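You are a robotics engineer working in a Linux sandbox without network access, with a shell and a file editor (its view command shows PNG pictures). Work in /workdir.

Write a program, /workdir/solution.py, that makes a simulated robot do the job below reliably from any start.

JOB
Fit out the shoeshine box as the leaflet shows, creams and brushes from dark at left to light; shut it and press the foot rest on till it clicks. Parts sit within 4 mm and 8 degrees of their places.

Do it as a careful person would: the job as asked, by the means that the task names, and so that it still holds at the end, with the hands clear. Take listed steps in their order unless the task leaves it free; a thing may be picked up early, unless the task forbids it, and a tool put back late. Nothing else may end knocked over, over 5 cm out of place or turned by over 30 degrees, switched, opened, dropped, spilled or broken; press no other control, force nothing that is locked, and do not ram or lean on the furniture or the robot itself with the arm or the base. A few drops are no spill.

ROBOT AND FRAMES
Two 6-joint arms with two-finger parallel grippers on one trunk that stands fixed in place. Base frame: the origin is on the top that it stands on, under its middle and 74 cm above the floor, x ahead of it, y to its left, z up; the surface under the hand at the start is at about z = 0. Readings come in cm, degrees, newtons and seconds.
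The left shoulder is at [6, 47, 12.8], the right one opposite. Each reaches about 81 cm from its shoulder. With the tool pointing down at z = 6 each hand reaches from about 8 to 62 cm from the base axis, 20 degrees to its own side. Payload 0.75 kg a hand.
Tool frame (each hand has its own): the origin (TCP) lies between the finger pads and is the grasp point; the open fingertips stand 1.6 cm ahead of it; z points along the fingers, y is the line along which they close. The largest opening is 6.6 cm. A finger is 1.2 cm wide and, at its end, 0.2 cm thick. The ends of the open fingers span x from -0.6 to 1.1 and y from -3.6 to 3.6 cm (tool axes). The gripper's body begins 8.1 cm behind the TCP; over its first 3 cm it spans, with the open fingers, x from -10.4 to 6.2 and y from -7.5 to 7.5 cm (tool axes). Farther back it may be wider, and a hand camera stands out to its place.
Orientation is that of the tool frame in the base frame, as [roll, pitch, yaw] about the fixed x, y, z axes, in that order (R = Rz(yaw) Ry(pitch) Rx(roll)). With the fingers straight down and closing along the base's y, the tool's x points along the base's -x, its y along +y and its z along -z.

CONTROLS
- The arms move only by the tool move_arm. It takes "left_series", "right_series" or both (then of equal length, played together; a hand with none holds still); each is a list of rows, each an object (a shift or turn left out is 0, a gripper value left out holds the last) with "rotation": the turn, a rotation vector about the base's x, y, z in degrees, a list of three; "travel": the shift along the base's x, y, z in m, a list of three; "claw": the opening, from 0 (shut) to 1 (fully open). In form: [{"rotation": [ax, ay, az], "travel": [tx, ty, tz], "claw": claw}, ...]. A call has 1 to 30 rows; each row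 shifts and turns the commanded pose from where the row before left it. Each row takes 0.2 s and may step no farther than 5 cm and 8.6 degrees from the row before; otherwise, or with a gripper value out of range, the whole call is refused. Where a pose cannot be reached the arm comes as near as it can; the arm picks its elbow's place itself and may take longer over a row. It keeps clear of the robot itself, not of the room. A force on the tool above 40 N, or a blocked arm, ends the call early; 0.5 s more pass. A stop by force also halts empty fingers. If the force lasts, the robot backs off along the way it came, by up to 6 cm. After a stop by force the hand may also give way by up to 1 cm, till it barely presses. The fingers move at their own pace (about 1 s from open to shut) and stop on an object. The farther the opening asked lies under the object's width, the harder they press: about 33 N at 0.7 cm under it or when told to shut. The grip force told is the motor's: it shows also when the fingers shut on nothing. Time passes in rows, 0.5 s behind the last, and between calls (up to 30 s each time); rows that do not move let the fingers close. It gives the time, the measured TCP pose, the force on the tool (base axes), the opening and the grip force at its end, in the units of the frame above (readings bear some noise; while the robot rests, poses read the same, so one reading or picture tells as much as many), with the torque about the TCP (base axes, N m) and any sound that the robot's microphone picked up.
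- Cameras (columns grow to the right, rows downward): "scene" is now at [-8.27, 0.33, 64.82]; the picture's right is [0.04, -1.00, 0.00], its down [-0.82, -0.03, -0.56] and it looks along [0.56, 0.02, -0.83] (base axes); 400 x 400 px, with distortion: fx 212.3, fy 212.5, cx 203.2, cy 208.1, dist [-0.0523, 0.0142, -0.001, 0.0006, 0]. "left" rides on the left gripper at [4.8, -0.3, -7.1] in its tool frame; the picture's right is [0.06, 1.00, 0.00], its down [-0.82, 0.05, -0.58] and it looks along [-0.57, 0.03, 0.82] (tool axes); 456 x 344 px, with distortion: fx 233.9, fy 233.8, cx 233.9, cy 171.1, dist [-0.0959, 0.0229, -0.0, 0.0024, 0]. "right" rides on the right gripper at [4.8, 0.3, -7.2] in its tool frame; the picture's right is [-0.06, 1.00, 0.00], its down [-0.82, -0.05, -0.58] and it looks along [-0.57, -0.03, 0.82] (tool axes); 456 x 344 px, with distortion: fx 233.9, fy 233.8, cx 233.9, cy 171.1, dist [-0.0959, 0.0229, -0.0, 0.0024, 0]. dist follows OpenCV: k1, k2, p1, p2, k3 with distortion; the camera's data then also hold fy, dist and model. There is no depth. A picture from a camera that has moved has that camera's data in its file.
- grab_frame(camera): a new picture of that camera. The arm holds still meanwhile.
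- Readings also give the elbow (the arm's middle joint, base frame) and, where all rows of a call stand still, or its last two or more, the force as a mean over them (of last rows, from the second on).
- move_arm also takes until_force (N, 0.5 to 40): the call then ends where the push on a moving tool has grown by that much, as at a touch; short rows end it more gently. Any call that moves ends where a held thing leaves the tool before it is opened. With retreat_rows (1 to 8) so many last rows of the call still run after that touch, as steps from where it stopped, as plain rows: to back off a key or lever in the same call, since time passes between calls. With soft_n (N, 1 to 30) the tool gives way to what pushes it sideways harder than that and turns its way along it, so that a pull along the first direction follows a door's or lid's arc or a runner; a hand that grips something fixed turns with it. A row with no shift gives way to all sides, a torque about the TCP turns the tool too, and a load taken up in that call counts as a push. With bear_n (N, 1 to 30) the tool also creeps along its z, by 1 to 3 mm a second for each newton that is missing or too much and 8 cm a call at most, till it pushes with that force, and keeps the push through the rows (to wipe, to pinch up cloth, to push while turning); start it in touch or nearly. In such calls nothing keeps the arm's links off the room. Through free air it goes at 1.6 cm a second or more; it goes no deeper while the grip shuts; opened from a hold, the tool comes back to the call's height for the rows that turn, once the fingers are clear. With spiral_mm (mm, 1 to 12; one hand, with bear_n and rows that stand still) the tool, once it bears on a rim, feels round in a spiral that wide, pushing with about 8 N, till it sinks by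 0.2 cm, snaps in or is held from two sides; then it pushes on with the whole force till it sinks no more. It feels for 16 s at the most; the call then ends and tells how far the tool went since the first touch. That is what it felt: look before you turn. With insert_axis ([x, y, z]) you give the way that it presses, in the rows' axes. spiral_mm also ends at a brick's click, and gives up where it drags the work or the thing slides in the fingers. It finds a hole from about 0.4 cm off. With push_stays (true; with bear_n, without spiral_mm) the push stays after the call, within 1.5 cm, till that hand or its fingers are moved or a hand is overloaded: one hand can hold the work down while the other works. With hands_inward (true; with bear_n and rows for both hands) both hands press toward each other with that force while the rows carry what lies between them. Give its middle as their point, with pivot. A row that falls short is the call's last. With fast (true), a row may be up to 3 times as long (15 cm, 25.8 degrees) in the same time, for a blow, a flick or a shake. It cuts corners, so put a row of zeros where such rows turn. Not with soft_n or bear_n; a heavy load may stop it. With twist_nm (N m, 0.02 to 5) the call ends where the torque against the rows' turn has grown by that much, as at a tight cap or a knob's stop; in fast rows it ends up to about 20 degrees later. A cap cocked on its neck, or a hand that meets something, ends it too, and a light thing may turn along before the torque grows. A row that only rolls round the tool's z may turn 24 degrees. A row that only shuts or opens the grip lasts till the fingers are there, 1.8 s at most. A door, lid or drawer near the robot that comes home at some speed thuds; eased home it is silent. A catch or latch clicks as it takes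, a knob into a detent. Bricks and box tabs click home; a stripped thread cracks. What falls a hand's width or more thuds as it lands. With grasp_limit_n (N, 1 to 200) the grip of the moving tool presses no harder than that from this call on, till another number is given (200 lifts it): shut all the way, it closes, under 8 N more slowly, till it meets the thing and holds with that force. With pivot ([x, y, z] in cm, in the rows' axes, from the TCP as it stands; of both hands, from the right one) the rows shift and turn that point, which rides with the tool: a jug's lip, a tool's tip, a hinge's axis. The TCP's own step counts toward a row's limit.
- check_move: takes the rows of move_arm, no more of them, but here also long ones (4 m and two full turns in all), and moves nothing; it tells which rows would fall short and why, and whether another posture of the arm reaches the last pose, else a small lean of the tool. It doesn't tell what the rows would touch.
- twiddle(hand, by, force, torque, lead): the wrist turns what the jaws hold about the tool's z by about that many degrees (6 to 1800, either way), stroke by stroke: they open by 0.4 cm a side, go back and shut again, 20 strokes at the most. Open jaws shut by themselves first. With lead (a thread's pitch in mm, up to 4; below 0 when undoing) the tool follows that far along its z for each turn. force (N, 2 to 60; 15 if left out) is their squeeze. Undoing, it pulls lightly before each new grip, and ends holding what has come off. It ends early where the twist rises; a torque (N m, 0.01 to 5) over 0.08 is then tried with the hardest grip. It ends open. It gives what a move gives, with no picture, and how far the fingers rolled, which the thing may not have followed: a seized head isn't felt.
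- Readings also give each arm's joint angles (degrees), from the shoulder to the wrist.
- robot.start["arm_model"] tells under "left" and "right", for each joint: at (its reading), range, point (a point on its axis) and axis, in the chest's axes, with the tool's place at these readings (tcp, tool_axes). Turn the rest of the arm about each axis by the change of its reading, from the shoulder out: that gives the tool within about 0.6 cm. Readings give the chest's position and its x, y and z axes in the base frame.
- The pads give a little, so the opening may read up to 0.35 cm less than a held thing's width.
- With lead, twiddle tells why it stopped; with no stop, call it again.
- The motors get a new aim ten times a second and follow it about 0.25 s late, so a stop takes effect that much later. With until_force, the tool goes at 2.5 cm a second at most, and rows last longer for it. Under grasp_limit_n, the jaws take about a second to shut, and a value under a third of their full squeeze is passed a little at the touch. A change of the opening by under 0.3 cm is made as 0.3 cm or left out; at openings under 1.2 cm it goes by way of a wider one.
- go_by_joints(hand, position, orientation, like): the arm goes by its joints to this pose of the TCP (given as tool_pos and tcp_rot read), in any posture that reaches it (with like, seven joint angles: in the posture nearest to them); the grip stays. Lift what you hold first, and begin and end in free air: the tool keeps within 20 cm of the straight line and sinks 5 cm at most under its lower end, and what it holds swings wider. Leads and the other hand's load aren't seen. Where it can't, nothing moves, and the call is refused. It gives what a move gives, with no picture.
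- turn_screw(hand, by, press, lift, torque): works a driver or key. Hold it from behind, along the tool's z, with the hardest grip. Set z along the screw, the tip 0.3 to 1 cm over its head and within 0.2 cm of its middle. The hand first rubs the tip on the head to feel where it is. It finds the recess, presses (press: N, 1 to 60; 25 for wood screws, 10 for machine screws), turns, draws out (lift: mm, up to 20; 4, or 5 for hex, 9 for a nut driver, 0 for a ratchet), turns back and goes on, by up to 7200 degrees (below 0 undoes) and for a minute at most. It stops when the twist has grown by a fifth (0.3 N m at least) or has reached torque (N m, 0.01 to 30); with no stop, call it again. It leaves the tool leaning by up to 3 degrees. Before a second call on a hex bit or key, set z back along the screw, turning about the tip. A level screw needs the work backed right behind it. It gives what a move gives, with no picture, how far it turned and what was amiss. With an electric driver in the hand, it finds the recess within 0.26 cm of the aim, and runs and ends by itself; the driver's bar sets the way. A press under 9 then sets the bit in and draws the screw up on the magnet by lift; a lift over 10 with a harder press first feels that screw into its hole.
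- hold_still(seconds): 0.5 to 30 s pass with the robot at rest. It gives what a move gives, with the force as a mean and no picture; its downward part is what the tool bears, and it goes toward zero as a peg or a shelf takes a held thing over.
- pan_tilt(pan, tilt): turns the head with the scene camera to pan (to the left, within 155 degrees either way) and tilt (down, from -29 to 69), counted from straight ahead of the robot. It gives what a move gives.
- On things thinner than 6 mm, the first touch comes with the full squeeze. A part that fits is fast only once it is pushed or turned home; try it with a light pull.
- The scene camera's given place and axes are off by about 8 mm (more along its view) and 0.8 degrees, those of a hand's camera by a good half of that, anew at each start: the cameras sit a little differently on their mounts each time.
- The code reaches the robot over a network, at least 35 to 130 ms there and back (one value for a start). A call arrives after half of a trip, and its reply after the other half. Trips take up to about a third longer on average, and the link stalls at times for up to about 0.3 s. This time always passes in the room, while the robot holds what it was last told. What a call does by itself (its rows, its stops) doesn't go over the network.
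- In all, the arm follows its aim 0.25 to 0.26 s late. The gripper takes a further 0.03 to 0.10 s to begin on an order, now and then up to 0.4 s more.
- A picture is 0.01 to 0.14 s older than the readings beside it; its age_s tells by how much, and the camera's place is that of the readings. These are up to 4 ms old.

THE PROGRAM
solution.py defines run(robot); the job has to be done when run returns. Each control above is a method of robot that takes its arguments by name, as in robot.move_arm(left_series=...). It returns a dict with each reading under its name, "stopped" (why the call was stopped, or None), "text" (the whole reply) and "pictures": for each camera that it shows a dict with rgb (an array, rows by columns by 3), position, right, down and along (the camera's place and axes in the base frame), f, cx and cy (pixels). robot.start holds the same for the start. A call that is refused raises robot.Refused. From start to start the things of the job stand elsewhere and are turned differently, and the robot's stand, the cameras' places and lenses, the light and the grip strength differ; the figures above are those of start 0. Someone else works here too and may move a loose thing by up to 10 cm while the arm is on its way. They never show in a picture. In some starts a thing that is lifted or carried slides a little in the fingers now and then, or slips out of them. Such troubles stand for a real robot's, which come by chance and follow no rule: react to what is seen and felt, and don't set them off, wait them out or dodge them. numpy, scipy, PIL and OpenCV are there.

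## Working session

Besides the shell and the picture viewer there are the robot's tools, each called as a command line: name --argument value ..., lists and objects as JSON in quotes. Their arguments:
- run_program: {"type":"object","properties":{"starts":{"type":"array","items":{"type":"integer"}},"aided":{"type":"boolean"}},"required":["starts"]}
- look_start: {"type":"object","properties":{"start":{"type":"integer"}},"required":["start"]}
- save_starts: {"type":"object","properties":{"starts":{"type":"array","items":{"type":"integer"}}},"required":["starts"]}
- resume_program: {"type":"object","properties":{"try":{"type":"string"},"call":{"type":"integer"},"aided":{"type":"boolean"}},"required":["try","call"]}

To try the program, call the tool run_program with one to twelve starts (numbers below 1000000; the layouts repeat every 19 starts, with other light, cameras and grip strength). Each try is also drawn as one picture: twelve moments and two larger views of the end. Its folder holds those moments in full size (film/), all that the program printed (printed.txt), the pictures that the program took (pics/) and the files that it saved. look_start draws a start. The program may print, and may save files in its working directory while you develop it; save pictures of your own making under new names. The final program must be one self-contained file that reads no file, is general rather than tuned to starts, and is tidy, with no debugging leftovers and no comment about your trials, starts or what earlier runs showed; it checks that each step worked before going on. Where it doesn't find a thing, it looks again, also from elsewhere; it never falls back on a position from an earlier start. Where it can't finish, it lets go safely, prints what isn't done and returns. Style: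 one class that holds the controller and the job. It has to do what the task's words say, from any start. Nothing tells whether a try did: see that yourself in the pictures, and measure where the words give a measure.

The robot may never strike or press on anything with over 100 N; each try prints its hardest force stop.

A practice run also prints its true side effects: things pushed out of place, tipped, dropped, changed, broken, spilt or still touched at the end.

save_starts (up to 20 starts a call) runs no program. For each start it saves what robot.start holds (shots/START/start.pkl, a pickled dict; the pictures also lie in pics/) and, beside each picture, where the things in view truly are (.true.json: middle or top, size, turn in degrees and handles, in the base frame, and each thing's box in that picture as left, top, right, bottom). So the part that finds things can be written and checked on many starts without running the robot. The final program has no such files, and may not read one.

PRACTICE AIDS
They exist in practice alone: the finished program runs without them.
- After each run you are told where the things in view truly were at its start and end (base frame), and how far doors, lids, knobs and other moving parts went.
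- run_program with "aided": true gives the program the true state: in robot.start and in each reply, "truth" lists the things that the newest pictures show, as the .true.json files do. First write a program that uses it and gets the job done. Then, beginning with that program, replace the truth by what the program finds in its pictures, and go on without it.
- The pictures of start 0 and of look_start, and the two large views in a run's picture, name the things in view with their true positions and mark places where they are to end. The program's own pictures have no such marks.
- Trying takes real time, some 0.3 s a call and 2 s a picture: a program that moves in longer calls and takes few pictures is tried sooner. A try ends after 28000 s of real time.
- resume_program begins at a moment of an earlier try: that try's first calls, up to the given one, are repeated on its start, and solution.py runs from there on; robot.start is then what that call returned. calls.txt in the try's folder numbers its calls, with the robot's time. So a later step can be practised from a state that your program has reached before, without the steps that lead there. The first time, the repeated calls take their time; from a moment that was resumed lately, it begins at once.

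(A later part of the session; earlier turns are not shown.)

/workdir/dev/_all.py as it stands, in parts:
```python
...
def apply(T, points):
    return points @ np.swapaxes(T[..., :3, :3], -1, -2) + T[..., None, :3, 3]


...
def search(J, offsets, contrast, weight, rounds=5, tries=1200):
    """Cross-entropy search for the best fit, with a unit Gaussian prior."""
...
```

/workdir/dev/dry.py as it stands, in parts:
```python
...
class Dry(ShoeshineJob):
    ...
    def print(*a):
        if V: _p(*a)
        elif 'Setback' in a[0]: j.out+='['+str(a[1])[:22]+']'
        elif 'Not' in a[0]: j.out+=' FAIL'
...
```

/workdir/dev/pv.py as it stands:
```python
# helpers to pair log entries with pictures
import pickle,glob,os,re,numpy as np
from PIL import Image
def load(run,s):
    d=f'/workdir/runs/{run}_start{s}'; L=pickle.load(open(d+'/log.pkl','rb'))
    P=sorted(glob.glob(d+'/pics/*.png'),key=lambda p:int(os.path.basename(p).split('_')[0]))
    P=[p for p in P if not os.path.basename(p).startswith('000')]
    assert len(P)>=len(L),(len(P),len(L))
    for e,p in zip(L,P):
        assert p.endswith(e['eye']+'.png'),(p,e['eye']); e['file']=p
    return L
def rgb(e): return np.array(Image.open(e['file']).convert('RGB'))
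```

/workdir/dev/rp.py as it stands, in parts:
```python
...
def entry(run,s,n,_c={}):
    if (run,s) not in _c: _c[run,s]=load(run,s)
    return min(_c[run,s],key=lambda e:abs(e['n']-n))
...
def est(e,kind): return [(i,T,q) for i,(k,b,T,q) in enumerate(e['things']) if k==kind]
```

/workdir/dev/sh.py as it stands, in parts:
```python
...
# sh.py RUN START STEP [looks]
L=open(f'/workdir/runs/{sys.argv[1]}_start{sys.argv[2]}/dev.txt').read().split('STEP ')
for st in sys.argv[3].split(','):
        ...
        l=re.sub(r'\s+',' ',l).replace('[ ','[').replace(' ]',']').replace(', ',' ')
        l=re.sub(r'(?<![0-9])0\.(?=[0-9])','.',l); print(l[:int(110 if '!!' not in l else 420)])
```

run_program --starts '[27,32,17,18,19,21]' --aided true

```text
start 27: the program ran to its end; ended at 871 s after 475 calls; force stops 1, the hardest at 41 N; side effects: none; picture: runs/018_start27/film.png
truly, at the start (base frame, cm): long divider middle [63.0, -1.0, 2.9], turned 90.0 degrees; short divider middle [39.0, 21.0, 2.9], turned 90.0 degrees; short divider middle [39.0, 26.0, 2.9], turned 90.0 degrees; short divider middle [39.0, 31.0, 2.9], turned 90.0 degrees; black shoe cream middle [49.0, 30.5, 3.5], turned 90.0 degrees; brown shoe cream middle [49.0, 38.5, 3.5], turned 90.0 degrees; white shoe cream middle [49.0, 22.5, 3.5], turned 90.0 degrees; black shine brush middle [63.2, 37.5, 2.6], turned 90.0 degrees; cream shine brush middle [56.0, 37.5, 2.6], turned 90.0 degrees; round dauber middle [56.5, 21.0, 5.5], turned 90.0 degrees; round dauber middle [56.5, 27.0, 5.5], turned 90.0 degrees; shoe horn middle [39.0, 39.0, 6.2], turned 90.0 degrees; shoeshine lid middle [50.5, -29.8, 3.7], turned 180.0 degrees; foot rest middle [63.3, 23.1, 2.3], turned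 90.0 degrees; shoeshine box leaflet middle [20.9, 13.5, 13.3], turned 92.0 degrees; shoeshine box middle [47.0, -0.2, 4.6], turned 90.0 degrees
truly, at the end (base frame, cm): long divider middle [46.9, -0.5, 3.7], turned 90.0 degrees; short divider middle [43.0, -4.5, 3.7], turned -90.0 degrees; black shoe cream middle [43.0, -8.6, 4.3], turned -151.0 degrees; brown shoe cream middle [43.0, -0.5, 4.3], turned 88.0 degrees; white shoe cream middle [42.9, 7.5, 4.3], turned -152.0 degrees; black shine brush middle [63.0, 38.1, 2.6], turned 90.0 degrees; cream shine brush middle [56.0, 37.5, 2.6], turned 90.0 degrees; round dauber middle [56.5, 21.0, 5.5], turned 90.0 degrees; round dauber middle [56.5, 27.0, 5.5], turned 90.0 degrees; shoe horn middle [39.0, 39.0, 6.2], turned 90.0 degrees; shoeshine lid middle [50.5, -29.8, 3.7], turned 180.0 degrees; foot rest middle [63.3, 23.1, 2.3], turned 90.0 degrees; yellow t-shirt middle [32.6, -56.4, 3.2], its own corners (two of the hem, then the upper outer ends) [[41.4, -55.6, 0.2], [34.1, -56.9, 0.1], [28.1, -46.6, 0.1], [38.5, -64.0, 0.1]], the middle of its top edge [23.9, -54.1, 0.2], 22% lying open
Setback: not where it was: black cream
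Setback: the black brush has slipped out of the fingers
Setback: the left arm was stopped: stopped in row 4 (left hand): the force on the tool passed its limit at 41 N (the readings are from after the stop); the commanded pose is now the measured one
Setback: not where it was: cream brush, dauber, lid
Setback: the left arm was stopped: out of reach
Setback: not where it was: black brush
Setback: no way to get the black brush to its place
Setback: no way to get the black brush to its place
Setback: no way to get the black brush to its place
Setback: no way to get the black brush to its place
Not in place: black brush, cream brush, lid, foot rest, dauber, dauber, shoe horn

start 32: the program ran to its end; ended at 2174 s after 1265 calls; force stops 0; side effects: none; picture: runs/018_start32/film.png
truly, at the start (base frame, cm): long divider middle [63.0, -1.0, 2.9], turned 90.0 degrees; short divider middle [39.0, 21.0, 2.9], turned 90.0 degrees; short divider middle [39.0, 26.0, 2.9], turned 90.0 degrees; short divider middle [39.0, 31.0, 2.9], turned 90.0 degrees; black shoe cream middle [49.0, 30.5, 3.5], turned 90.0 degrees; brown shoe cream middle [49.0, 38.5, 3.5], turned 90.0 degrees; white shoe cream middle [49.0, 22.5, 3.5], turned 90.0 degrees; black shine brush middle [63.2, 37.5, 2.6], turned 90.0 degrees; cream shine brush middle [56.0, 37.5, 2.6], turned 90.0 degrees; round dauber middle [56.5, 21.0, 5.5], turned 90.0 degrees; round dauber middle [56.5, 27.0, 5.5], turned 90.0 degrees; shoe horn middle [39.0, 39.0, 6.2], turned 90.0 degrees; shoeshine lid middle [50.5, -29.8, 3.7], turned 180.0 degrees; foot rest middle [63.3, 23.1, 2.3], turned 90.0 degrees; shoeshine box middle [47.0, -0.2, 4.6], turned 90.0 degrees; shoeshine box leaflet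 middle [18.8, 13.2, 13.3], turned 86.0 degrees
truly, at the end (base frame, cm): round dauber middle [56.5, 21.0, 5.5], turned 90.0 degrees; round dauber middle [56.5, 27.0, 5.5], turned 90.0 degrees; shoe horn middle [39.0, 39.0, 6.2], turned 90.0 degrees; shoeshine lid middle [47.0, -0.5, 10.4], turned -90.0 degrees; foot rest middle [61.1, -1.4, 2.3], turned -84.0 degrees; yellow t-shirt middle [32.6, -56.4, 3.2], its own corners (two of the hem, then the upper outer ends) [[41.4, -55.6, 0.2], [34.1, -56.9, 0.1], [28.1, -46.6, 0.1], [38.5, -64.0, 0.1]], the middle of its top edge [23.9, -54.1, 0.2], 22% lying open
Setback: no good hold on the short divider
Setback: not found: short divider
Setback: not found: short divider
Setback: the foot rest has not clicked
Setback: the foot rest is not on its seat
Setback: the left arm cannot move straight there
Setback: the foot rest does not sit right
Setback: the fingers missed the foot rest
Setback: the fingers missed the foot rest
Setback: the fingers missed the foot rest
Setback: the fingers missed the foot rest
Setback: the fingers missed the foot rest
Not in place: foot rest, dauber, dauber, shoe horn

start 17: the program ran to its end; ended at 1313 s after 741 calls; force stops 0; side effects: none; picture: runs/018_start17/film.png
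truly, at the start (base frame, cm): long divider middle [63.0, -1.0, 2.9], turned 90.0 degrees; short divider middle [39.0, 21.0, 2.9], turned 90.0 degrees; short divider middle [39.0, 26.0, 2.9], turned 90.0 degrees; short divider middle [39.0, 31.0, 2.9], turned 90.0 degrees; black shoe cream middle [49.0, 30.5, 3.5], turned 90.0 degrees; brown shoe cream middle [49.0, 38.5, 3.5], turned 90.0 degrees; white shoe cream middle [49.0, 22.5, 3.5], turned 90.0 degrees; black shine brush middle [63.2, 37.5, 2.6], turned 90.0 degrees; cream shine brush middle [56.0, 37.5, 2.6], turned 90.0 degrees; round dauber middle [56.5, 21.0, 5.5], turned 90.0 degrees; round dauber middle [56.5, 27.0, 5.5], turned 90.0 degrees; shoe horn middle [39.0, 39.0, 6.2], turned 90.0 degrees; shoeshine lid middle [50.5, -29.8, 3.7], turned 180.0 degrees; foot rest middle [63.3, 23.1, 2.3], turned 90.0 degrees; shoeshine box leaflet middle [19.0, -3.5, 13.3], turned 89.0 degrees; shoeshine box middle [47.0, -0.2, 4.6], turned 90.0 degrees
truly, at the end (base frame, cm): round dauber middle [43.9, 14.4, 6.3], turned 104.0 degrees; round dauber middle [50.3, 14.4, 6.3], turned 58.0 degrees; shoe horn middle [47.0, -15.3, 7.0], turned -89.0 degrees; shoeshine lid middle [47.0, -0.6, 10.4], turned -90.0 degrees; foot rest middle [47.0, -0.4, 13.5], turned 90.0 degrees; yellow t-shirt middle [32.6, -56.4, 3.2], its own corners (two of the hem, then the upper outer ends) [[41.4, -55.6, 0.2], [34.1, -56.9, 0.1], [28.1, -46.6, 0.1], [38.5, -64.0, 0.1]], the middle of its top edge [23.9, -54.1, 0.2], 22% lying open
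The shoeshine box is fitted out.

start 18: the program ran to its end; ended at 375 s after 192 calls; force stops 0; side effects: none; picture: runs/018_start18/film.png
truly, at the start (base frame, cm): long divider middle [63.0, -1.0, 2.9], turned 90.0 degrees; short divider middle [39.0, 21.0, 2.9], turned 90.0 degrees; short divider middle [39.0, 26.0, 2.9], turned 90.0 degrees; short divider middle [39.0, 31.0, 2.9], turned 90.0 degrees; black shoe cream middle [49.0, 30.5, 3.5], turned 90.0 degrees; brown shoe cream middle [49.0, 38.5, 3.5], turned 90.0 degrees; white shoe cream middle [49.0, 22.5, 3.5], turned 90.0 degrees; black shine brush middle [63.2, 37.5, 2.6], turned 90.0 degrees; cream shine brush middle [56.0, 37.5, 2.6], turned 90.0 degrees; round dauber middle [56.5, 21.0, 5.5], turned 90.0 degrees; round dauber middle [56.5, 27.0, 5.5], turned 90.0 degrees; shoe horn middle [39.0, 39.0, 6.2], turned 90.0 degrees; shoeshine lid middle [50.5, -29.8, 3.7], turned 180.0 degrees; foot rest middle [63.3, 23.1, 2.3], turned 90.0 degrees; shoeshine box leaflet middle [19.8, 6.4, 13.3], turned 89.0 degrees; shoeshine box middle [47.0, -0.2, 4.6], turned 90.0 degrees
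truly, at the end (base frame, cm): long divider middle [47.0, -0.5, 3.7], turned 90.0 degrees; short divider middle [39.0, 21.0, 2.9], turned 90.0 degrees; short divider middle [51.0, 19.3, 4.1], turned 111.0 degrees; short divider middle [39.0, 31.0, 2.9], turned 90.0 degrees; black shoe cream middle [49.0, 30.5, 3.5], turned 90.0 degrees; brown shoe cream middle [49.0, 38.5, 3.5], turned 90.0 degrees; white shoe cream middle [49.0, 22.5, 3.5], turned 90.0 degrees; black shine brush middle [63.2, 37.5, 2.6], turned 90.0 degrees; cream shine brush middle [56.0, 37.5, 2.6], turned 90.0 degrees; round dauber middle [56.5, 21.0, 5.5], turned 90.0 degrees; round dauber middle [56.5, 27.0, 5.5], turned 90.0 degrees; shoe horn middle [39.0, 39.0, 6.2], turned 90.0 degrees; shoeshine lid middle [50.5, -29.8, 3.7], turned 180.0 degrees; foot rest middle [63.3, 23.1, 2.3], turned 90.0 degrees; shoeshine box middle [47.0, -0.2, 4.6], turned 90.0 degrees; blue work board middle [50.5, 4.0, 1.6], turned 90.0 degrees
Setback: the long divider has slipped out of the fingers
Setback: the short divider has slipped out of the fingers
Setback: no free way for the right arm
Setback: no free way for the right arm
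Setback: no free way for the right arm
Setback: no free way for the right arm
Setback: no free way for the right arm
Setback: no free way for the right arm
Setback: no free way for the right arm
Setback: no free way for the right arm
Setback: no free way for the right arm
Setback: no free way for the right arm
Setback: no free way for the right arm
Not in place: short divider, short divider, short divider, black cream, brown cream, white cream, black brush, cream brush, lid, foot rest, dauber, dauber, shoe horn

start 19: the program ran to its end; ended at 671 s after 322 calls; force stops 2, the hardest at 44 N; side effects: none; picture: runs/018_start19/film.png
truly, at the start (base frame, cm): long divider middle [63.0, -1.0, 2.9], turned 90.0 degrees; short divider middle [39.0, 21.0, 2.9], turned 90.0 degrees; short divider middle [39.0, 26.0, 2.9], turned 90.0 degrees; short divider middle [39.0, 31.0, 2.9], turned 90.0 degrees; black shoe cream middle [49.0, 30.5, 3.5], turned 90.0 degrees; brown shoe cream middle [49.0, 38.5, 3.5], turned 90.0 degrees; white shoe cream middle [49.0, 22.5, 3.5], turned 90.0 degrees; black shine brush middle [63.2, 37.5, 2.6], turned 90.0 degrees; cream shine brush middle [56.0, 37.5, 2.6], turned 90.0 degrees; round dauber middle [56.5, 21.0, 5.5], turned 90.0 degrees; round dauber middle [56.5, 27.0, 5.5], turned 90.0 degrees; shoe horn middle [39.0, 39.0, 6.2], turned 90.0 degrees; shoeshine lid middle [50.5, -29.8, 3.7], turned 180.0 degrees; foot rest middle [63.3, 23.1, 2.3], turned 90.0 degrees; shoeshine box leaflet middle [19.7, 5.7, 13.3], turned 84.0 degrees; shoeshine box middle [47.0, -0.2, 4.6], turned 90.0 degrees
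truly, at the end (base frame, cm): long divider middle [47.0, -0.8, 3.7], turned 90.0 degrees; short divider middle [39.0, 21.0, 2.9], turned 90.0 degrees; short divider middle [50.9, 3.2, 2.0], turned 35.0 degrees; short divider middle [58.7, -15.3, 4.4], turned -54.0 degrees; black shoe cream middle [49.0, 30.5, 3.5], turned 90.0 degrees; brown shoe cream middle [49.0, 38.5, 3.5], turned 90.0 degrees; white shoe cream middle [49.2, 18.3, 3.5], turned 94.0 degrees; black shine brush middle [63.2, 37.5, 2.6], turned 90.0 degrees; cream shine brush middle [56.0, 37.5, 2.6], turned 90.0 degrees; round dauber middle [56.5, 21.0, 5.5], turned 90.0 degrees; round dauber middle [56.5, 27.0, 5.5], turned 90.0 degrees; shoe horn middle [39.0, 39.0, 6.2], turned 90.0 degrees; shoeshine lid middle [50.5, -29.8, 3.7], turned 180.0 degrees; foot rest middle [63.3, 23.1, 2.3], turned 90.0 degrees; yellow t-shirt middle [32.6, -56.4, 3.2], its own corners (two of the hem, then the upper outer ends) [[41.4, -55.6, 0.2], [34.1, -56.9, 0.1], [28.1, -46.6, 0.1], [38.5, -64.0, 0.1]], the middle of its top edge [23.9, -54.1, 0.2], 22% lying open
Setback: the right arm was stopped: out of reach
Setback: the right arm cannot move straight there
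Setback: the fingers missed the short divider
Setback: no free way for the left arm
Setback: the left arm cannot move straight there
Setback: the left arm was stopped: stopped in row 3 (left hand): the force on the tool passed its limit at 44 N (the readings are from after the stop); the commanded pose is now the measured one
Setback: the short divider has slipped out of the fingers
Setback: the left arm was stopped: stopped in row 19 (left hand): the force on the tool passed its limit at 40 N (the readings are from after the stop); the commanded pose is now the measured one
Setback: the left arm was stopped: out of reach
Not in place: short divider, short divider, short divider, black cream, brown cream, white cream, black brush, cream brush, lid, foot rest, dauber, dauber, shoe horn

start 21: the program ran to its end; ended at 1063 s after 619 calls; force stops 0; side effects: none; picture: runs/018_start21/film.png
truly, at the start (base frame, cm): long divider middle [63.0, -1.0, 2.9], turned 90.0 degrees; short divider middle [39.0, 21.0, 2.9], turned 90.0 degrees; short divider middle [39.0, 26.0, 2.9], turned 90.0 degrees; short divider middle [39.0, 31.0, 2.9], turned 90.0 degrees; black shoe cream middle [49.0, 30.5, 3.5], turned 90.0 degrees; brown shoe cream middle [49.0, 38.5, 3.5], turned 90.0 degrees; white shoe cream middle [49.0, 22.5, 3.5], turned 90.0 degrees; black shine brush middle [63.2, 37.5, 2.6], turned 90.0 degrees; cream shine brush middle [56.0, 37.5, 2.6], turned 90.0 degrees; round dauber middle [56.5, 21.0, 5.5], turned 90.0 degrees; round dauber middle [56.5, 27.0, 5.5], turned 90.0 degrees; shoe horn middle [39.0, 39.0, 6.2], turned 90.0 degrees; shoeshine lid middle [50.5, -29.8, 3.7], turned 180.0 degrees; foot rest middle [63.3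, 23.1, 2.3], turned 90.0 degrees; shoeshine box leaflet middle [20.1, -6.0, 13.3], turned 96.0 degrees; shoeshine box middle [47.0, -0.2, 4.6], turned 90.0 degrees
truly, at the end (base frame, cm): round dauber middle [43.8, 14.3, 6.3], turned 65.0 degrees; round dauber middle [50.2, 14.3, 6.3], turned 61.0 degrees; shoe horn middle [47.0, -15.5, 7.0], turned 91.0 degrees; shoeshine lid middle [47.0, -0.6, 10.4], turned -90.0 degrees; foot rest middle [47.0, -0.4, 13.5], turned 89.0 degrees; yellow t-shirt middle [32.6, -56.4, 3.2], its own corners (two of the hem, then the upper outer ends) [[41.4, -55.6, 0.2], [34.1, -56.9, 0.1], [28.1, -46.6, 0.1], [38.5, -64.0, 0.1]], the middle of its top edge [23.9, -54.1, 0.2], 22% lying open
The shoeshine box is fitted out.
```

```bash
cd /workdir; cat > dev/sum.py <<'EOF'
import sys,re
# sum.py RUN START [from call] [to call]: events only
lo,hi=(list(map(int,sys.argv[3:]))+[0,10**6][len(sys.argv)-3:])[:2]; n=0
for l in open(f'/workdir/runs/{sys.argv[1]}_start{sys.argv[2]}/dev.txt'):
    m=re.match(r'\s*(look|glide|nudge|wiggle|holds|adopt|forget|RECOVER|anchor|press|!!) (\d+)',l) or re.search(r'(call) (\d+)',l)
    if m: n=int(m[2])
    if not lo<=n<=hi or hi==10**6 and l.split()[0] in('look','glide','nudge','wiggle','found','anchor','press') : continue
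    l=re.sub(r'\s+',' ',l).replace('[ ','[').replace(' ]',']').replace(', ',' ').replace("'",'')
    l=re.sub(r'(?<![0-9])0\.(?=[0-9])','.',l); print(l[:int(135 if '!!' not in l else 330)])
EOF
python3 dev/sum.py 018 18 | tail -n +18 | head -40; echo; python3 dev/sum.py 018 19 | tail -n +18
```

```text
 adopt 28 left shoe horn [39.2 38.7 .9 0. 0. -178.8] q.69 g1.4 sh1.00 sc36 
STEP 0 long divider call 30 clock 67.7 cpu 14 
 plan right 5.31 p[63.2 -11.2 4.6] z[.08 .86 -.5] cam[-0. -.5 -.9] [18. 63. 40. 63. 63. -90.] 
 holds 39 right width .55 miss [.03 -.16 -.06 -4.32 .12 -2.27] 
 way .86 p[0. -9.7 3.6] z[0. .87 -.5] cam[0. -.5 -.9] -> p[0. 6.5 3.2] z[0. -.34 -.94] cam[0. .9 -.3] at [42. 9. 15. 4. -9. 7.] 
 !! 42 move_arm stopped in row 5 (right hand): the held thing left the tool; the commanded pose is now the measured one stopped in row 5 (right hand): the held thing left the tool; the commanded pose is now the measured one [[-1.7 -.4 -1.0] [-7.7 -2.7 -.6]] 
 forget 42 long divider [64.3 -1.1 13.3 2.1 -6.8 -4.2] 
## Setback: the long divider has slipped out of the fingers 
 at take_in < send < drive < travel < carry < hand_over < deliver < do_step < work 
RECOVER 42 
 adopt 48 right long divider [64. -1.3 .9 -0. -0. -4.6] q.54 g2.5 sh.98 sc65 
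STEP 0 long divider call 55 clock 121.9 cpu 19 
 plan right 4.44 p[63.2 -12.3 4.6] z[.07 .86 -.5] cam[-0. -.5 -.9] [17. 62. 41. 63. 65. -91.] 
 holds 64 right width .48 miss [-.05 .08 -.04 .23 .21 -.48] 
 way 1.02 p[-0. -11.3 3.6] z[0. .87 -.49] cam[-0. -.5 -.9] -> p[-0. 7.2 2.9] z[0. -.34 -.94] cam[0. -.9 .3] at [49. 9. 15. 4. -9. 7.] 
 plan left 1.02 p[47.3 16.6 18.6] z[.19 -.26 -.95] cam[.1 -1. .3] [-34. 19. 75. -7. 69. -127.] 
 holds 78 left width .48 miss [-.06 -.11 -.01 .78 .7 -.19] 
 put left [0. 0. .1 0. 0. 0.] p[47.3 6.3 4.7] z[-0. -.33 -.94] cam[-0. -.9 .3] [-39. 42. 62. -17. 64. -123.] 
 felt True h 3.14 box [47.31 -.9 -.06] 
 sits True .24 [.04 .04 .13 -.09 -1.07 -.11] 
STEP 1 short divider call 113 clock 207.4 cpu 28 
 plan left 7.95 p[39.2 25.8 4.1] z[.34 0. -.94] cam[-.9 -0. -.3] [-39. 9. 120. 21. 37. -54.] 
 holds 121 left width .48 miss [-.08 -.05 -.11 .24 -.21 .3] 
 way 5.78 p[0. -0. 3.] z[0. -.33 -.94] cam[-0. .9 -.3] -> p[-0. -3.7 2.4] z[0. 1. 0.] cam[0. 0. -1.] at [49. 9. 15. 4. -9. 7.] 
 plan right 5.78 p[48.8 5.5 17.1] z[-.13 .99 .07] cam[.2 .1 -1.] [36. 54. 56. 105. 65. -123.] 
 holds 136 right width .48 miss [.13 .91 1.36 -3.96 -.03 -1.1] 
 !! 140 move_arm stopped in row 5 (left hand): the arm was blocked; the commanded pose is now the measured one stopped in row 5 (left hand): the arm was blocked; the commanded pose is now the measured one [[.4 -1.2 -.9] [-.6 .3 .2]] 
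 forget 140 short divider [48.4 11.2 13.5 -34. -11.5 2.8] 
## Setback: the short divider has slipped out of the fingers 
 at take_in < send < drive < travel < park < hand_over < deliver < do_step < work 
RECOVER 140 
## Setback: no free way for the right arm 
 at travel < park < go_and_see < take_stock < recover < work 
RECOVER 192 
## Setback: no free way for the right arm 
 at travel < park < recover < work 
RECOVER 192 
## Setback: no free way for the right arm 
 at travel < park < recover < work 
RECOVER 192 

 adopt 18 left black brush [63.5 37.7 .9 0. 0. .2] q.76 g2.8 sh.98 sc97 
 adopt 20 left shoe horn [39.1 39.2 .9 0. 0. .6] q.70 g2.1 sh.76 sc46 
 adopt 23 right long divider [63. -1.1 .9 -0. 0. -.1] q.64 g2.8 sh.92 sc92 
STEP 0 long divider call 26 clock 62.3 cpu 15 
 plan right 5.15 p[63. -9.4 4.5] z[.08 .86 -.5] cam[-0. -.5 -.9] [20. 64. 37. 62. 63. -87.] 
 holds 36 right width .55 miss [.06 0. -.01 -4.27 -.15 -2.68] 
 way .86 p[-0. -8.3 3.6] z[0. .87 -.49] cam[0. -.5 -.9] -> p[0. 6.5 3.2] z[0. -.34 -.94] cam[0. .9 -.3] at [41. 9. 15. 4. -9. 7.] 
 plan left .86 p[40.7 14.8 18.4] z[.18 -.27 -.95] cam[-.1 1. -.3] [-41. 10. 87. -5. 64. 46.] 
 holds 50 left width .47 miss [-.04 .14 -.21 -.19 -.49 -.26] 
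 put left [0. 0. .1 0. 0. 0.] p[46. 5.1 4.7] z[-.01 -.31 -.95] cam[0. .9 -.3] [-42. 42. 62. -15. 65. 55.] 
 felt True h .31 box [47.1 -.52 -.3] 
 sits True .18 [.06 -.03 .07 .24 -.5 .09] 
STEP 1 short divider call 79 clock 148.3 cpu 23 
 plan left 7.95 p[39.1 26.1 4.1] z[.34 -0. -.94] cam[-.9 0. -.3] [-39. 8. 121. 21. 37. -53.] 
 holds 90 left width .47 miss [.01 -.04 -.05 .77 -.72 .12] 
 way 5.77 p[0. -0. 3.1] z[0. .32 -.95] cam[-0. -.9 -.3] -> p[0. 3.7 2.3] z[0. -1. 0.] cam[0. -0. -1.] at [41. 9. 15. 9. 15. 169.] 
 plan right 5.77 p[41.1 5.7 18.] z[.17 .97 -.19] cam[-.1 -.2 -1.] [47. 29. 90. 112. 36. -120.] 
 holds 101 right width .5 miss [-.04 -.12 .02 .08 -.14 .12] 
 way 3.09 p[-0. 3.7 2.3] z[0. -1. -.01] cam[-0. 0. -1.] -> p[-0. -3.7 2.2] z[0. .98 .17] cam[0. .2 -1.] at [40. -8. 16. 23. -15. 169.] 
 plan left 3.09 p[41.5 -4.4 18.1] z[-.11 -.99 .02] cam[-.3 0. -1.] [-40. 38. 82. -110. 62. 109.] 
 holds 114 left width .47 miss [-.13 -.05 .02 .06 .33 .21] 
 way 1.06 p[-0. -3.3 3.2] z[-.03 .89 -.46] cam[-0. -.5 -.9] -> p[-0. .5 3.8] z[0. -.17 -.98] cam[0. -1. .2] at [42. -8. 14. 15. 14. -13
 plan right 1.06 p[42.3 -9.9 18.4] z[-.02 .35 -.94] cam[-.8 .6 .2] [39. 24. 68. 17. 77. 77.] 
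 !! 127 move_arm None right hand out of reach approached as far as the arm can: row 16 (row 16: the arm would meet the other arm; short by .6 cm and 2.0 degrees) [[-1.3 3.1 -.1] [-.4 -.9 .2]] 
## Setback: the right arm was stopped: out of reach 
 at send < drive < glide < take_hold < hand_over < deliver < do_step < work 
RECOVER 127 
STEP 1 short divider call 133 clock 258.3 cpu 33 
 way 5.67 p[.1 -2.3 3.4] z[-.04 .37 -.93] cam[-0. -.9 -.4] -> p[-0. 2.4 2.2] z[0. -.87 -.5] cam[0. -.5 .9] at [41. 7. 15. 9. 15. 169.] 
 plan right 5.67 p[41.2 5.3 16.6] z[.08 .77 -.63] cam[.1 .6 .8] [48. 31. 71. 43. 42. 124.] 
 holds 142 right width .5 miss [-.03 .01 .03 .24 -.02 .19] 
 way 3.11 p[-0. 2.4 2.3] z[-.01 -.87 -.5] cam[-0. -.5 .9] -> p[-0. -3.7 2.2] z[0. .98 .17] cam[0. .2 -1.] at [41. -8. 16. 8. -17. 153.]
 plan left 3.11 p[42.2 -5.6 18.7] z[-.43 -.9 -.05] cam[-.1 .1 -1.] [-38. 52. 51. -90. 78. 94.] 
 holds 158 left width .5 miss [-.39 -.05 -.01 -.12 .34 .45] 
 way .62 p[0. -3.3 2.] z[.03 .99 .12] cam[-0. .1 -1.] -> p[0. -.2 3.9] z[0. -.17 -.98] cam[0. 1. -.2] at [40. -1. 15. 8. -17. 153.] 
 plan right .62 p[40.2 -2.1 18.4] z[.01 .36 -.93] cam[-.4 -.8 -.3] [48. 32. 55. 14. 78. -18.] 
## Setback: the right arm cannot move straight there 
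 at glide < take_hold < hand_over < deliver < do_step < work 
RECOVER 167 
STEP 1 short divider call 171 clock 332.1 cpu 41 
 way 5.69 p[0. -2.5 2.3] z[.03 .77 -.63] cam[-0. -.6 -.8] -> p[0. 2.4 2.4] z[-0. -.77 -.64] cam[-0. -.6 .8] at [41. 8. 16. 13. 0. 160.]
 plan right 5.69 p[40.8 5.3 17.2] z[.14 .75 -.65] cam[.3 .6 .7] [49. 29. 72. 37. 40. 142.] 
 holds 179 right width .5 miss [.05 -.05 -.03 0. .3 .13] 
 way 3.09 p[-0. 2.4 2.4] z[-0. -.76 -.65] cam[0. -.6 .8] -> p[-0. -3.7 2.2] z[0. .98 .17] cam[0. .2 -1.] at [41. -9. 16. 8. -17. 153.] 
 plan left 3.09 p[42.4 -5.9 18.2] z[-.44 -.9 -.01] cam[-.1 .1 -1.] [-38. 54. 49. -92. 78. 94.] 
## Setback: the fingers missed the short divider 
 at take_hold < hand_over < deliver < do_step < work 
RECOVER 193 
STEP 1 short divider call 197 clock 385.6 cpu 49 
 way 3.11 p[0. 2.2 2.5] z[-0. -.77 -.64] cam[0. -.6 .8] -> p[-0. -3.8 2.] z[0. .94 .34] cam[0. .3 -.9] at [41. -9. 16. 8. -17. 153.] 
 plan left 3.11 p[42.6 -5.6 13.6] z[-.23 -.69 .69] cam[-.4 -.6 -.7] [-43. 76. 44. -139. 94. 116.] 
## Setback: no free way for the left arm 
 at travel < take_hold < hand_over < deliver < do_step < work 
RECOVER 200 
STEP 1 short divider call 202 clock 397.8 cpu 51 
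 way 3.23 p[0. 3.3 2.6] z[.01 -1. -.1] cam[0. -.1 1.] -> p[0. -3.6 2.3] z[0. .98 .17] cam[0. -.2 1.] at [41. -0. 20. 8. -17. 153.] 
 plan left 3.23 p[43. 2.6 22.8] z[-.43 -.9 -.02] cam[.1 -.1 1.] [-30. 40. 67. -90. 85. -81.] 
## Setback: the left arm cannot move straight there 
 at glide < take_hold < hand_over < deliver < do_step < work 
RECOVER 208 
STEP 1 short divider call 211 clock 425.0 cpu 53 
 way 3.21 p[-0. 3.4 3.6] z[.02 -.73 -.68] cam[0. -.7 .7] -> p[-0. -3.5 1.3] z[0. .94 .34] cam[-0. -.3 .9] at [48. 9. 16. 5. -39. 171.] 
 plan left 3.21 p[48.8 11. 18.] z[-.06 -.99 -.11] cam[0. -.1 1.] [-20. 32. 88. -93. 72. -63.] 
 !! 220 move_arm stopped in row 3 (left hand): the force on the tool passed its limit at 44 N (the readings are from after the stop); the commanded pose is now the measured one stopped in row 3 (left hand): the force on the tool passed its limit at 44 N (the readings are from after the stop); the commanded pose is now the measur
## Setback: the left arm was stopped: stopped in row 3 (left hand): the force on the tool passed its limit at 44 N (the readings are fr
 at send < nudge < take_hold < hand_over < deliver < do_step < work 
RECOVER 220 
 !! 224 go_by_joints stopped (left hand): the arm was blocked; the commanded pose is now the measured one heard: thud | stopped (left hand): the arm was blocked; the commanded pose is now the measured one [[-.3 6.1 .6] [-3.3 -3.0 .5]] 
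 forget 224 short divider [50.6 3.1 18.5 7.8 -20.3 172.2] 
## Setback: the short divider has slipped out of the fingers 
 at take_in < anchor < travel < park < recover < work 
RECOVER 224 
 adopt 232 left white cream [49.3 18.5 .9 0. -0. 46.2] q.70 g3.9 sh1.00 sc87 
 forget 232 white cream [49.3 18.5 .9 0. -0. 46.2] 
 adopt 232 left white cream [49.3 18.5 .9 -0. -0. 44.7] q.70 g3.9 sh1.00 sc85 
 adopt 236 left short divider [49.4 2. 1.8 -24.3 87.5 24.1] q.84 g3.2 sh.85 sc85 
 adopt 240 right short divider [52.8 4.3 2. 109.6 30.7 -109.8] q.68 g3.1 sh.94 sc68 
STEP 1 short divider call 243 clock 497.8 cpu 60 
 plan left 8.03 p[36.6 31.1 4.8] z[.34 0. -.94] cam[-.9 -0. -.3] [-34. -1. 131. 20. 35. -48.] 
 holds 251 left width .5 miss [.02 -.02 .09 -.2 .2 .14] 
 way 5.60 p[-0. 2.6 4.] z[-0. -.31 -.95] cam[0. 1. -.3] -> p[0. -1.1 1.8] z[0. .98 -.17] cam[0. .2 1.] at [49. 6. 15. -12. -18. -9.] 
 plan right 5.60 p[48.4 5.5 16.6] z[.23 .92 -.32] cam[-.3 .4 .9] [42. 37. 73. 85. 32. 63.] 
 holds 263 right width .47 miss [.03 .05 -.06 .53 .11 .02] 
 way 3.29 p[-0. -1.1 1.8] z[.02 .99 -.17] cam[0. .2 1.] -> p[0. 3.7 2.6] z[-0. -.98 -.17] cam[-0. -.2 1.] at [49. -10. 16. 4. -9. 7.] 
 plan left 3.29 p[47.5 -6.4 17.7] z[.16 -.97 -.18] cam[-.1 -.2 1.] [-42. 39. 74. -101. 39. -62.] 
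 !! 274 move_arm stopped in row 19 (left hand): the force on the tool passed its limit at 40 N (the readings are from after the stop); the commanded pose is now the measured one stopped in row 19 (left hand): the force on the tool passed its limit at 40 N (the readings are from after the stop); the commanded pose is now the meas
## Setback: the left arm was stopped: stopped in row 19 (left hand): the force on the tool passed its limit at 40 N (the readings are f
 at send < drive < glide < take_hold < hand_over < deliver < do_step < work 
RECOVER 274 
STEP 1 short divider call 279 clock 574.9 cpu 67 
 way 3.37 p[-0. -1.1 1.1] z[0. .86 .52] cam[-0. -.5 .9] -> p[-0. 3.4 1.1] z[0. -.87 .5] cam[0. .5 .9] at [47. 6. 22. -4. 57. 4.] 
 plan left 3.37 p[43.7 11.2 23.7] z[.6 -.73 .33] cam[.6 .7 .4] [-39. 16. 124. -168. 70. -73.] 
 holds 289 left width .47 miss [-.03 -.05 .07 .02 .02 -.15] 
 way .86 p[-0. 3.4 1.2] z[.01 -.86 .51] cam[-0. .5 .9] -> p[-0. -.8 3.8] z[0. -.17 -.98] cam[0. -1. .2] at [42. 7. 15. 37. -21. -21.] 
 plan right .86 p[39.7 4.4 17.3] z[.38 .37 -.84] cam[-.3 -.8 -.5] [59. 33. 59. -10. 57. -3.] 
 holds 306 right width .47 miss [.12 .03 -.16 1.98 -.44 .98] 
 way 3.17 p[-0. -1.2 3.7] z[-.03 .49 -.87] cam[0. -.9 -.5] -> p[0. 3.7 2.3] z[0. -1. 0.] cam[0. -0. -1.] at [42. 6. 15. 4. -9. 7.] 
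 plan left 3.17 p[40.2 10.7 16.7] z[.15 -.98 -.12] cam[.1 .1 -1.] [-28. 16. 118. -112. 59. 144.] 
 !! 314 move_arm None left hand out of reach approached as far as the arm can: row 11 (row 11: joint 6 at its end (1 is at the shoulder); short by 1.3 cm and 6.0 degrees) [[.3 -.2 2.7] [-4.0 -5.0 -1.6]] 
## Setback: the left arm was stopped: out of reach 
 at send < drive < travel < take_hold < hand_over < deliver < do_step < work 
 forget 318 short divider [59.4 -14.9 2.5 1.5 -.6 -55.] 
## Not in place: short divider short divider short divider black cream brown cream white cream black brush cream brush lid foot rest da
END 322 670.6 76 
```

View /workdir/runs/018_start18/film.png

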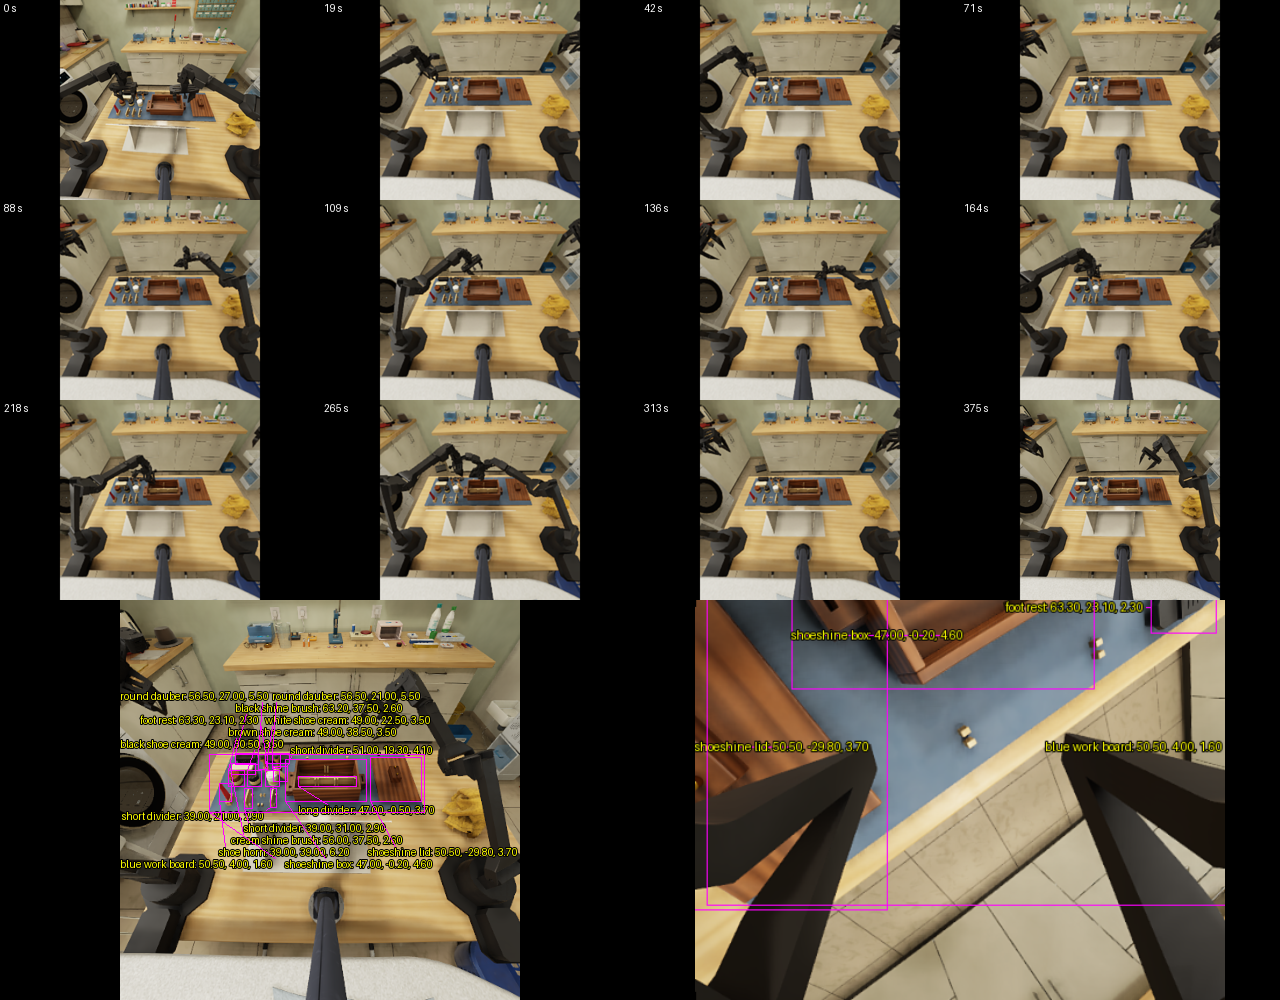

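```bash
cd /workdir; python3 dev/sum.py 018 18 121 141; echo; python3 dev/sum.py 018 19 101 133; cat dev/t2.py
```

```text
 holds 121 left width .48 miss [-.08 -.05 -.11 .24 -.21 .3] 
 look 123 left box .67 | q .59 [39.36 25.84 4.25 -.96 .38 90.84] bad: [] 
 way 5.78 p[0. -0. 3.] z[0. -.33 -.94] cam[-0. .9 -.3] -> p[-0. -3.7 2.4] z[0. 1. 0.] cam[0. 0. -1.] at [49. 9. 15. 4. -9. 7.] 
 look 125 left box .62 | q .73 [48.71 9.39 15.08 4.77 -9.05 7.01] bad: [] 
 plan right 5.78 p[48.8 5.5 17.1] z[-.13 .99 .07] cam[.2 .1 -1.] [36. 54. 56. 105. 65. -123.] 
 look 129 right box None | q .62 [48.63 8.76 15.54 -10.49 -9.93 5.39] bad: [] 
 look 131 right box None | q .51 [48.78 8.48 15.17 -35.07 -11.27 3.49] bad: [] 
 holds 136 right width .48 miss [.13 .91 1.36 -3.96 -.03 -1.1] 
 look 139 left box .61 | q .50 [49.13 10.73 15.33 -32.28 -10.93 1.74] bad: [] 
 !! 140 move_arm stopped in row 5 (left hand): the arm was blocked; the commanded pose is now the measured one stopped in row 5 (left hand): the arm was blocked; the commanded pose is now the measured one [[.4 -1.2 -.9] [-.6 .3 .2]] 
 forget 140 short divider [48.4 11.2 13.5 -34. -11.5 2.8] 
## Setback: the short divider has slipped out of the fingers 
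 at take_in < send < drive < travel < park < hand_over < deliver < do_step < work 
RECOVER 140 

 holds 101 right width .5 miss [-.04 -.12 .02 .08 -.14 .12] 
 look 104 left box .66 | q .84 [41.35 8.4 14.93 10.11 45.2 165.69] bad: [] 
 way 3.09 p[-0. 3.7 2.3] z[0. -1. -.01] cam[-0. 0. -1.] -> p[-0. -3.7 2.2] z[0. .98 .17] cam[0. .2 -1.] at [40. -8. 16. 23. -15. 169.] 
 look 107 right box None | q .56 [40.29 -7.65 15.49 23.78 -14.18 169.63] bad: [] 
 plan left 3.09 p[41.5 -4.4 18.1] z[-.11 -.99 .02] cam[-.3 0. -1.] [-40. 38. 82. -110. 62. 109.] 
 look 110 left box .68 | q None [40.25 -7.71 15.64 23.61 -14.17 169.5] bad: [] 
 look 112 left box None | q .66 [40.31 -7.84 15.79 23.24 -19.69 168.15] bad: [] 
 holds 114 left width .47 miss [-.13 -.05 .02 .06 .33 .21] 
 look 117 right box .50 | q .49 [40.36 -9.15 17.05 29.9 36.05 168.94] bad: [] 
 way 1.06 p[-0. -3.3 3.2] z[-.03 .89 -.46] cam[-0. -.5 -.9] -> p[-0. .5 3.8] z[0. -.17 -.98] cam[0. -1. .2] at [42. -8. 14. 15. 14. -13
 look 121 left box .71 | q None [42.28 -8.64 14.71 14.68 12.81 -130.] bad: [] 
 plan right 1.06 p[42.3 -9.9 18.4] z[-.02 .35 -.94] cam[-.8 .6 .2] [39. 24. 68. 17. 77. 77.] 
 look 124 right box .61 | q .00 [42.15 -8.65 14.71 14.72 12.88 -129.99] bad: [short divider] 
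 look 126 right box .63 | q .55 [42.5 -9.63 16.75 33.97 -34.86 -130.24] bad: [] 
 !! 127 move_arm None right hand out of reach approached as far as the arm can: row 16 (row 16: the arm would meet the other arm; short by .6 cm and 2.0 degrees) [[-1.3 3.1 -.1] [-.4 -.9 .2]] 
## Setback: the right arm was stopped: out of reach 
 at send < drive < glide < take_hold < hand_over < deliver < do_step < work 
RECOVER 127 
 anchor 130 right [-.48 -1.13 -1.12 .38 -.04 -.49] [-.53 -1.19 -1.29 .39 .17 -.58] 
 look 133 scene box .66 | None None bad: [] 
STEP 1 short divider call 133 clock 258.3 cpu 33 
 way 5.67 p[.1 -2.3 3.4] z[-.04 .37 -.93] cam[-0. -.9 -.4] -> p[-0. 2.4 2.2] z[0. -.87 -.5] cam[0. -.5 .9] at [41. 7. 15. 9. 15. 169.] 
exec(open('rp.py').read())
run,s=sys.argv[1],int(sys.argv[2]); kinds=sys.argv[3].split(','); sc=int(sys.argv[4]); ns=[int(a) for a in sys.argv[5:]]
ims=[]; W=680//sc; H=min(344,W*3//4)
for n in ns:
    e=entry(run,s,n); cam=entry_cam(e); P=[project(cam,apply(inv(e['C'])@T,SHAPES[kinds[0]].centre))[0] for i,T,q in est(e,kinds[0]) if e['last']!=kinds[0] or True]
    c=min(P,key=lambda p:norm(p-(228,120))) if P else np.array((228,170)); w,h=cam.size
    x,y=np.clip(c-(W//2,H//2),0,(max(w-W,0),max(h-H,0))).astype(int)
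    ims.append(overlay(e,kinds,(x,y,min(x+W,w),min(y+H,h)),sc=sc))
mont(ims,2,'../pics/m.png',ns)
```

```bash
cd /workdir/dev; python3 t2.py 018 19 'short divider' 2 104 110 112 117 124 126; cp ../pics/m.png ../pics/m1.png;  python3 t2.py 018 18 'short divider' 2 125 129 131 139; python3 - <<'EOF'
exec(open('rp.py').read())
for s,ns in((19,(104,107,110,112,117,121,124,126)),(18,(125,129,131,139))):
    for n in ns:
        e=entry('018',s,n); print(s,n,[(t['centre'],t.get('yaw'),t.get('size'),[k for k in t if k not in('name','centre','yaw','size','box')]) for t in e['truth'] if 'short' in t['name'] and t['centre'][2]>5],[apply(T,np.array([0,0,2]))[0] for i,T,q in est(e,'short divider') if T[2,3]>5])
EOF
```

```text
19 104 [([41.6, 9.1, 16.8], -10.0, [0.6, 7.0, 4.0], ['tilt', 'foot_top_z'])] [array([41.65,  9.39, 16.64])]
19 107 [([40.8, -8.5, 17.6], -7.0, [0.6, 7.0, 4.0], ['tilt', 'foot_top_z'])] [array([40.81, -8.01, 17.39])]
19 110 [([40.8, -8.6, 17.6], -7.0, [0.6, 7.0, 4.0], ['tilt', 'foot_top_z'])] [array([40.77, -8.08, 17.54])]
19 112 [([40.8, -8.6, 17.7], -7.0, [0.6, 7.0, 4.0], ['tilt', 'foot_top_z'])] [array([40.81, -8.33, 17.66])]
19 117 [([41.0, -8.8, 17.7], -7.0, [0.6, 7.0, 4.0], ['tilt', 'foot_top_z'])] [array([41.05, -8.39, 18.76])]
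19 121 [([42.2, -8.8, 15.5], 49.0, [0.6, 7.0, 4.0], ['tilt', 'foot_top_z'])] [array([42.05, -9.13, 16.64])]
19 124 [([42.2, -8.9, 15.5], 49.0, [0.6, 7.0, 4.0], ['tilt', 'foot_top_z'])] [array([41.93, -9.14, 16.64])]
19 126 [([42.2, -8.9, 15.5], 49.0, [0.6, 7.0, 4.0], ['tilt', 'foot_top_z'])] [array([41.37, -9.12, 18.32])]
18 125 [([48.1, 9.4, 16.9], 7.0, [0.6, 7.0, 4.0], ['tilt', 'foot_top_z'])] [array([48.41,  9.2 , 17.04])]
18 129 [([48.2, 9.2, 17.0], 7.0, [0.6, 7.0, 4.0], ['tilt', 'foot_top_z'])] [array([48.27,  9.11, 17.48])]
18 131 [([48.2, 9.2, 17.0], 7.0, [0.6, 7.0, 4.0], ['tilt', 'foot_top_z'])] [array([48.38,  9.61, 16.77])]
18 139 [([48.5, 11.6, 17.2], 5.0, [0.6, 7.0, 4.0], ['tilt', 'foot_top_z'])] [array([48.75, 11.78, 16.99])]
```

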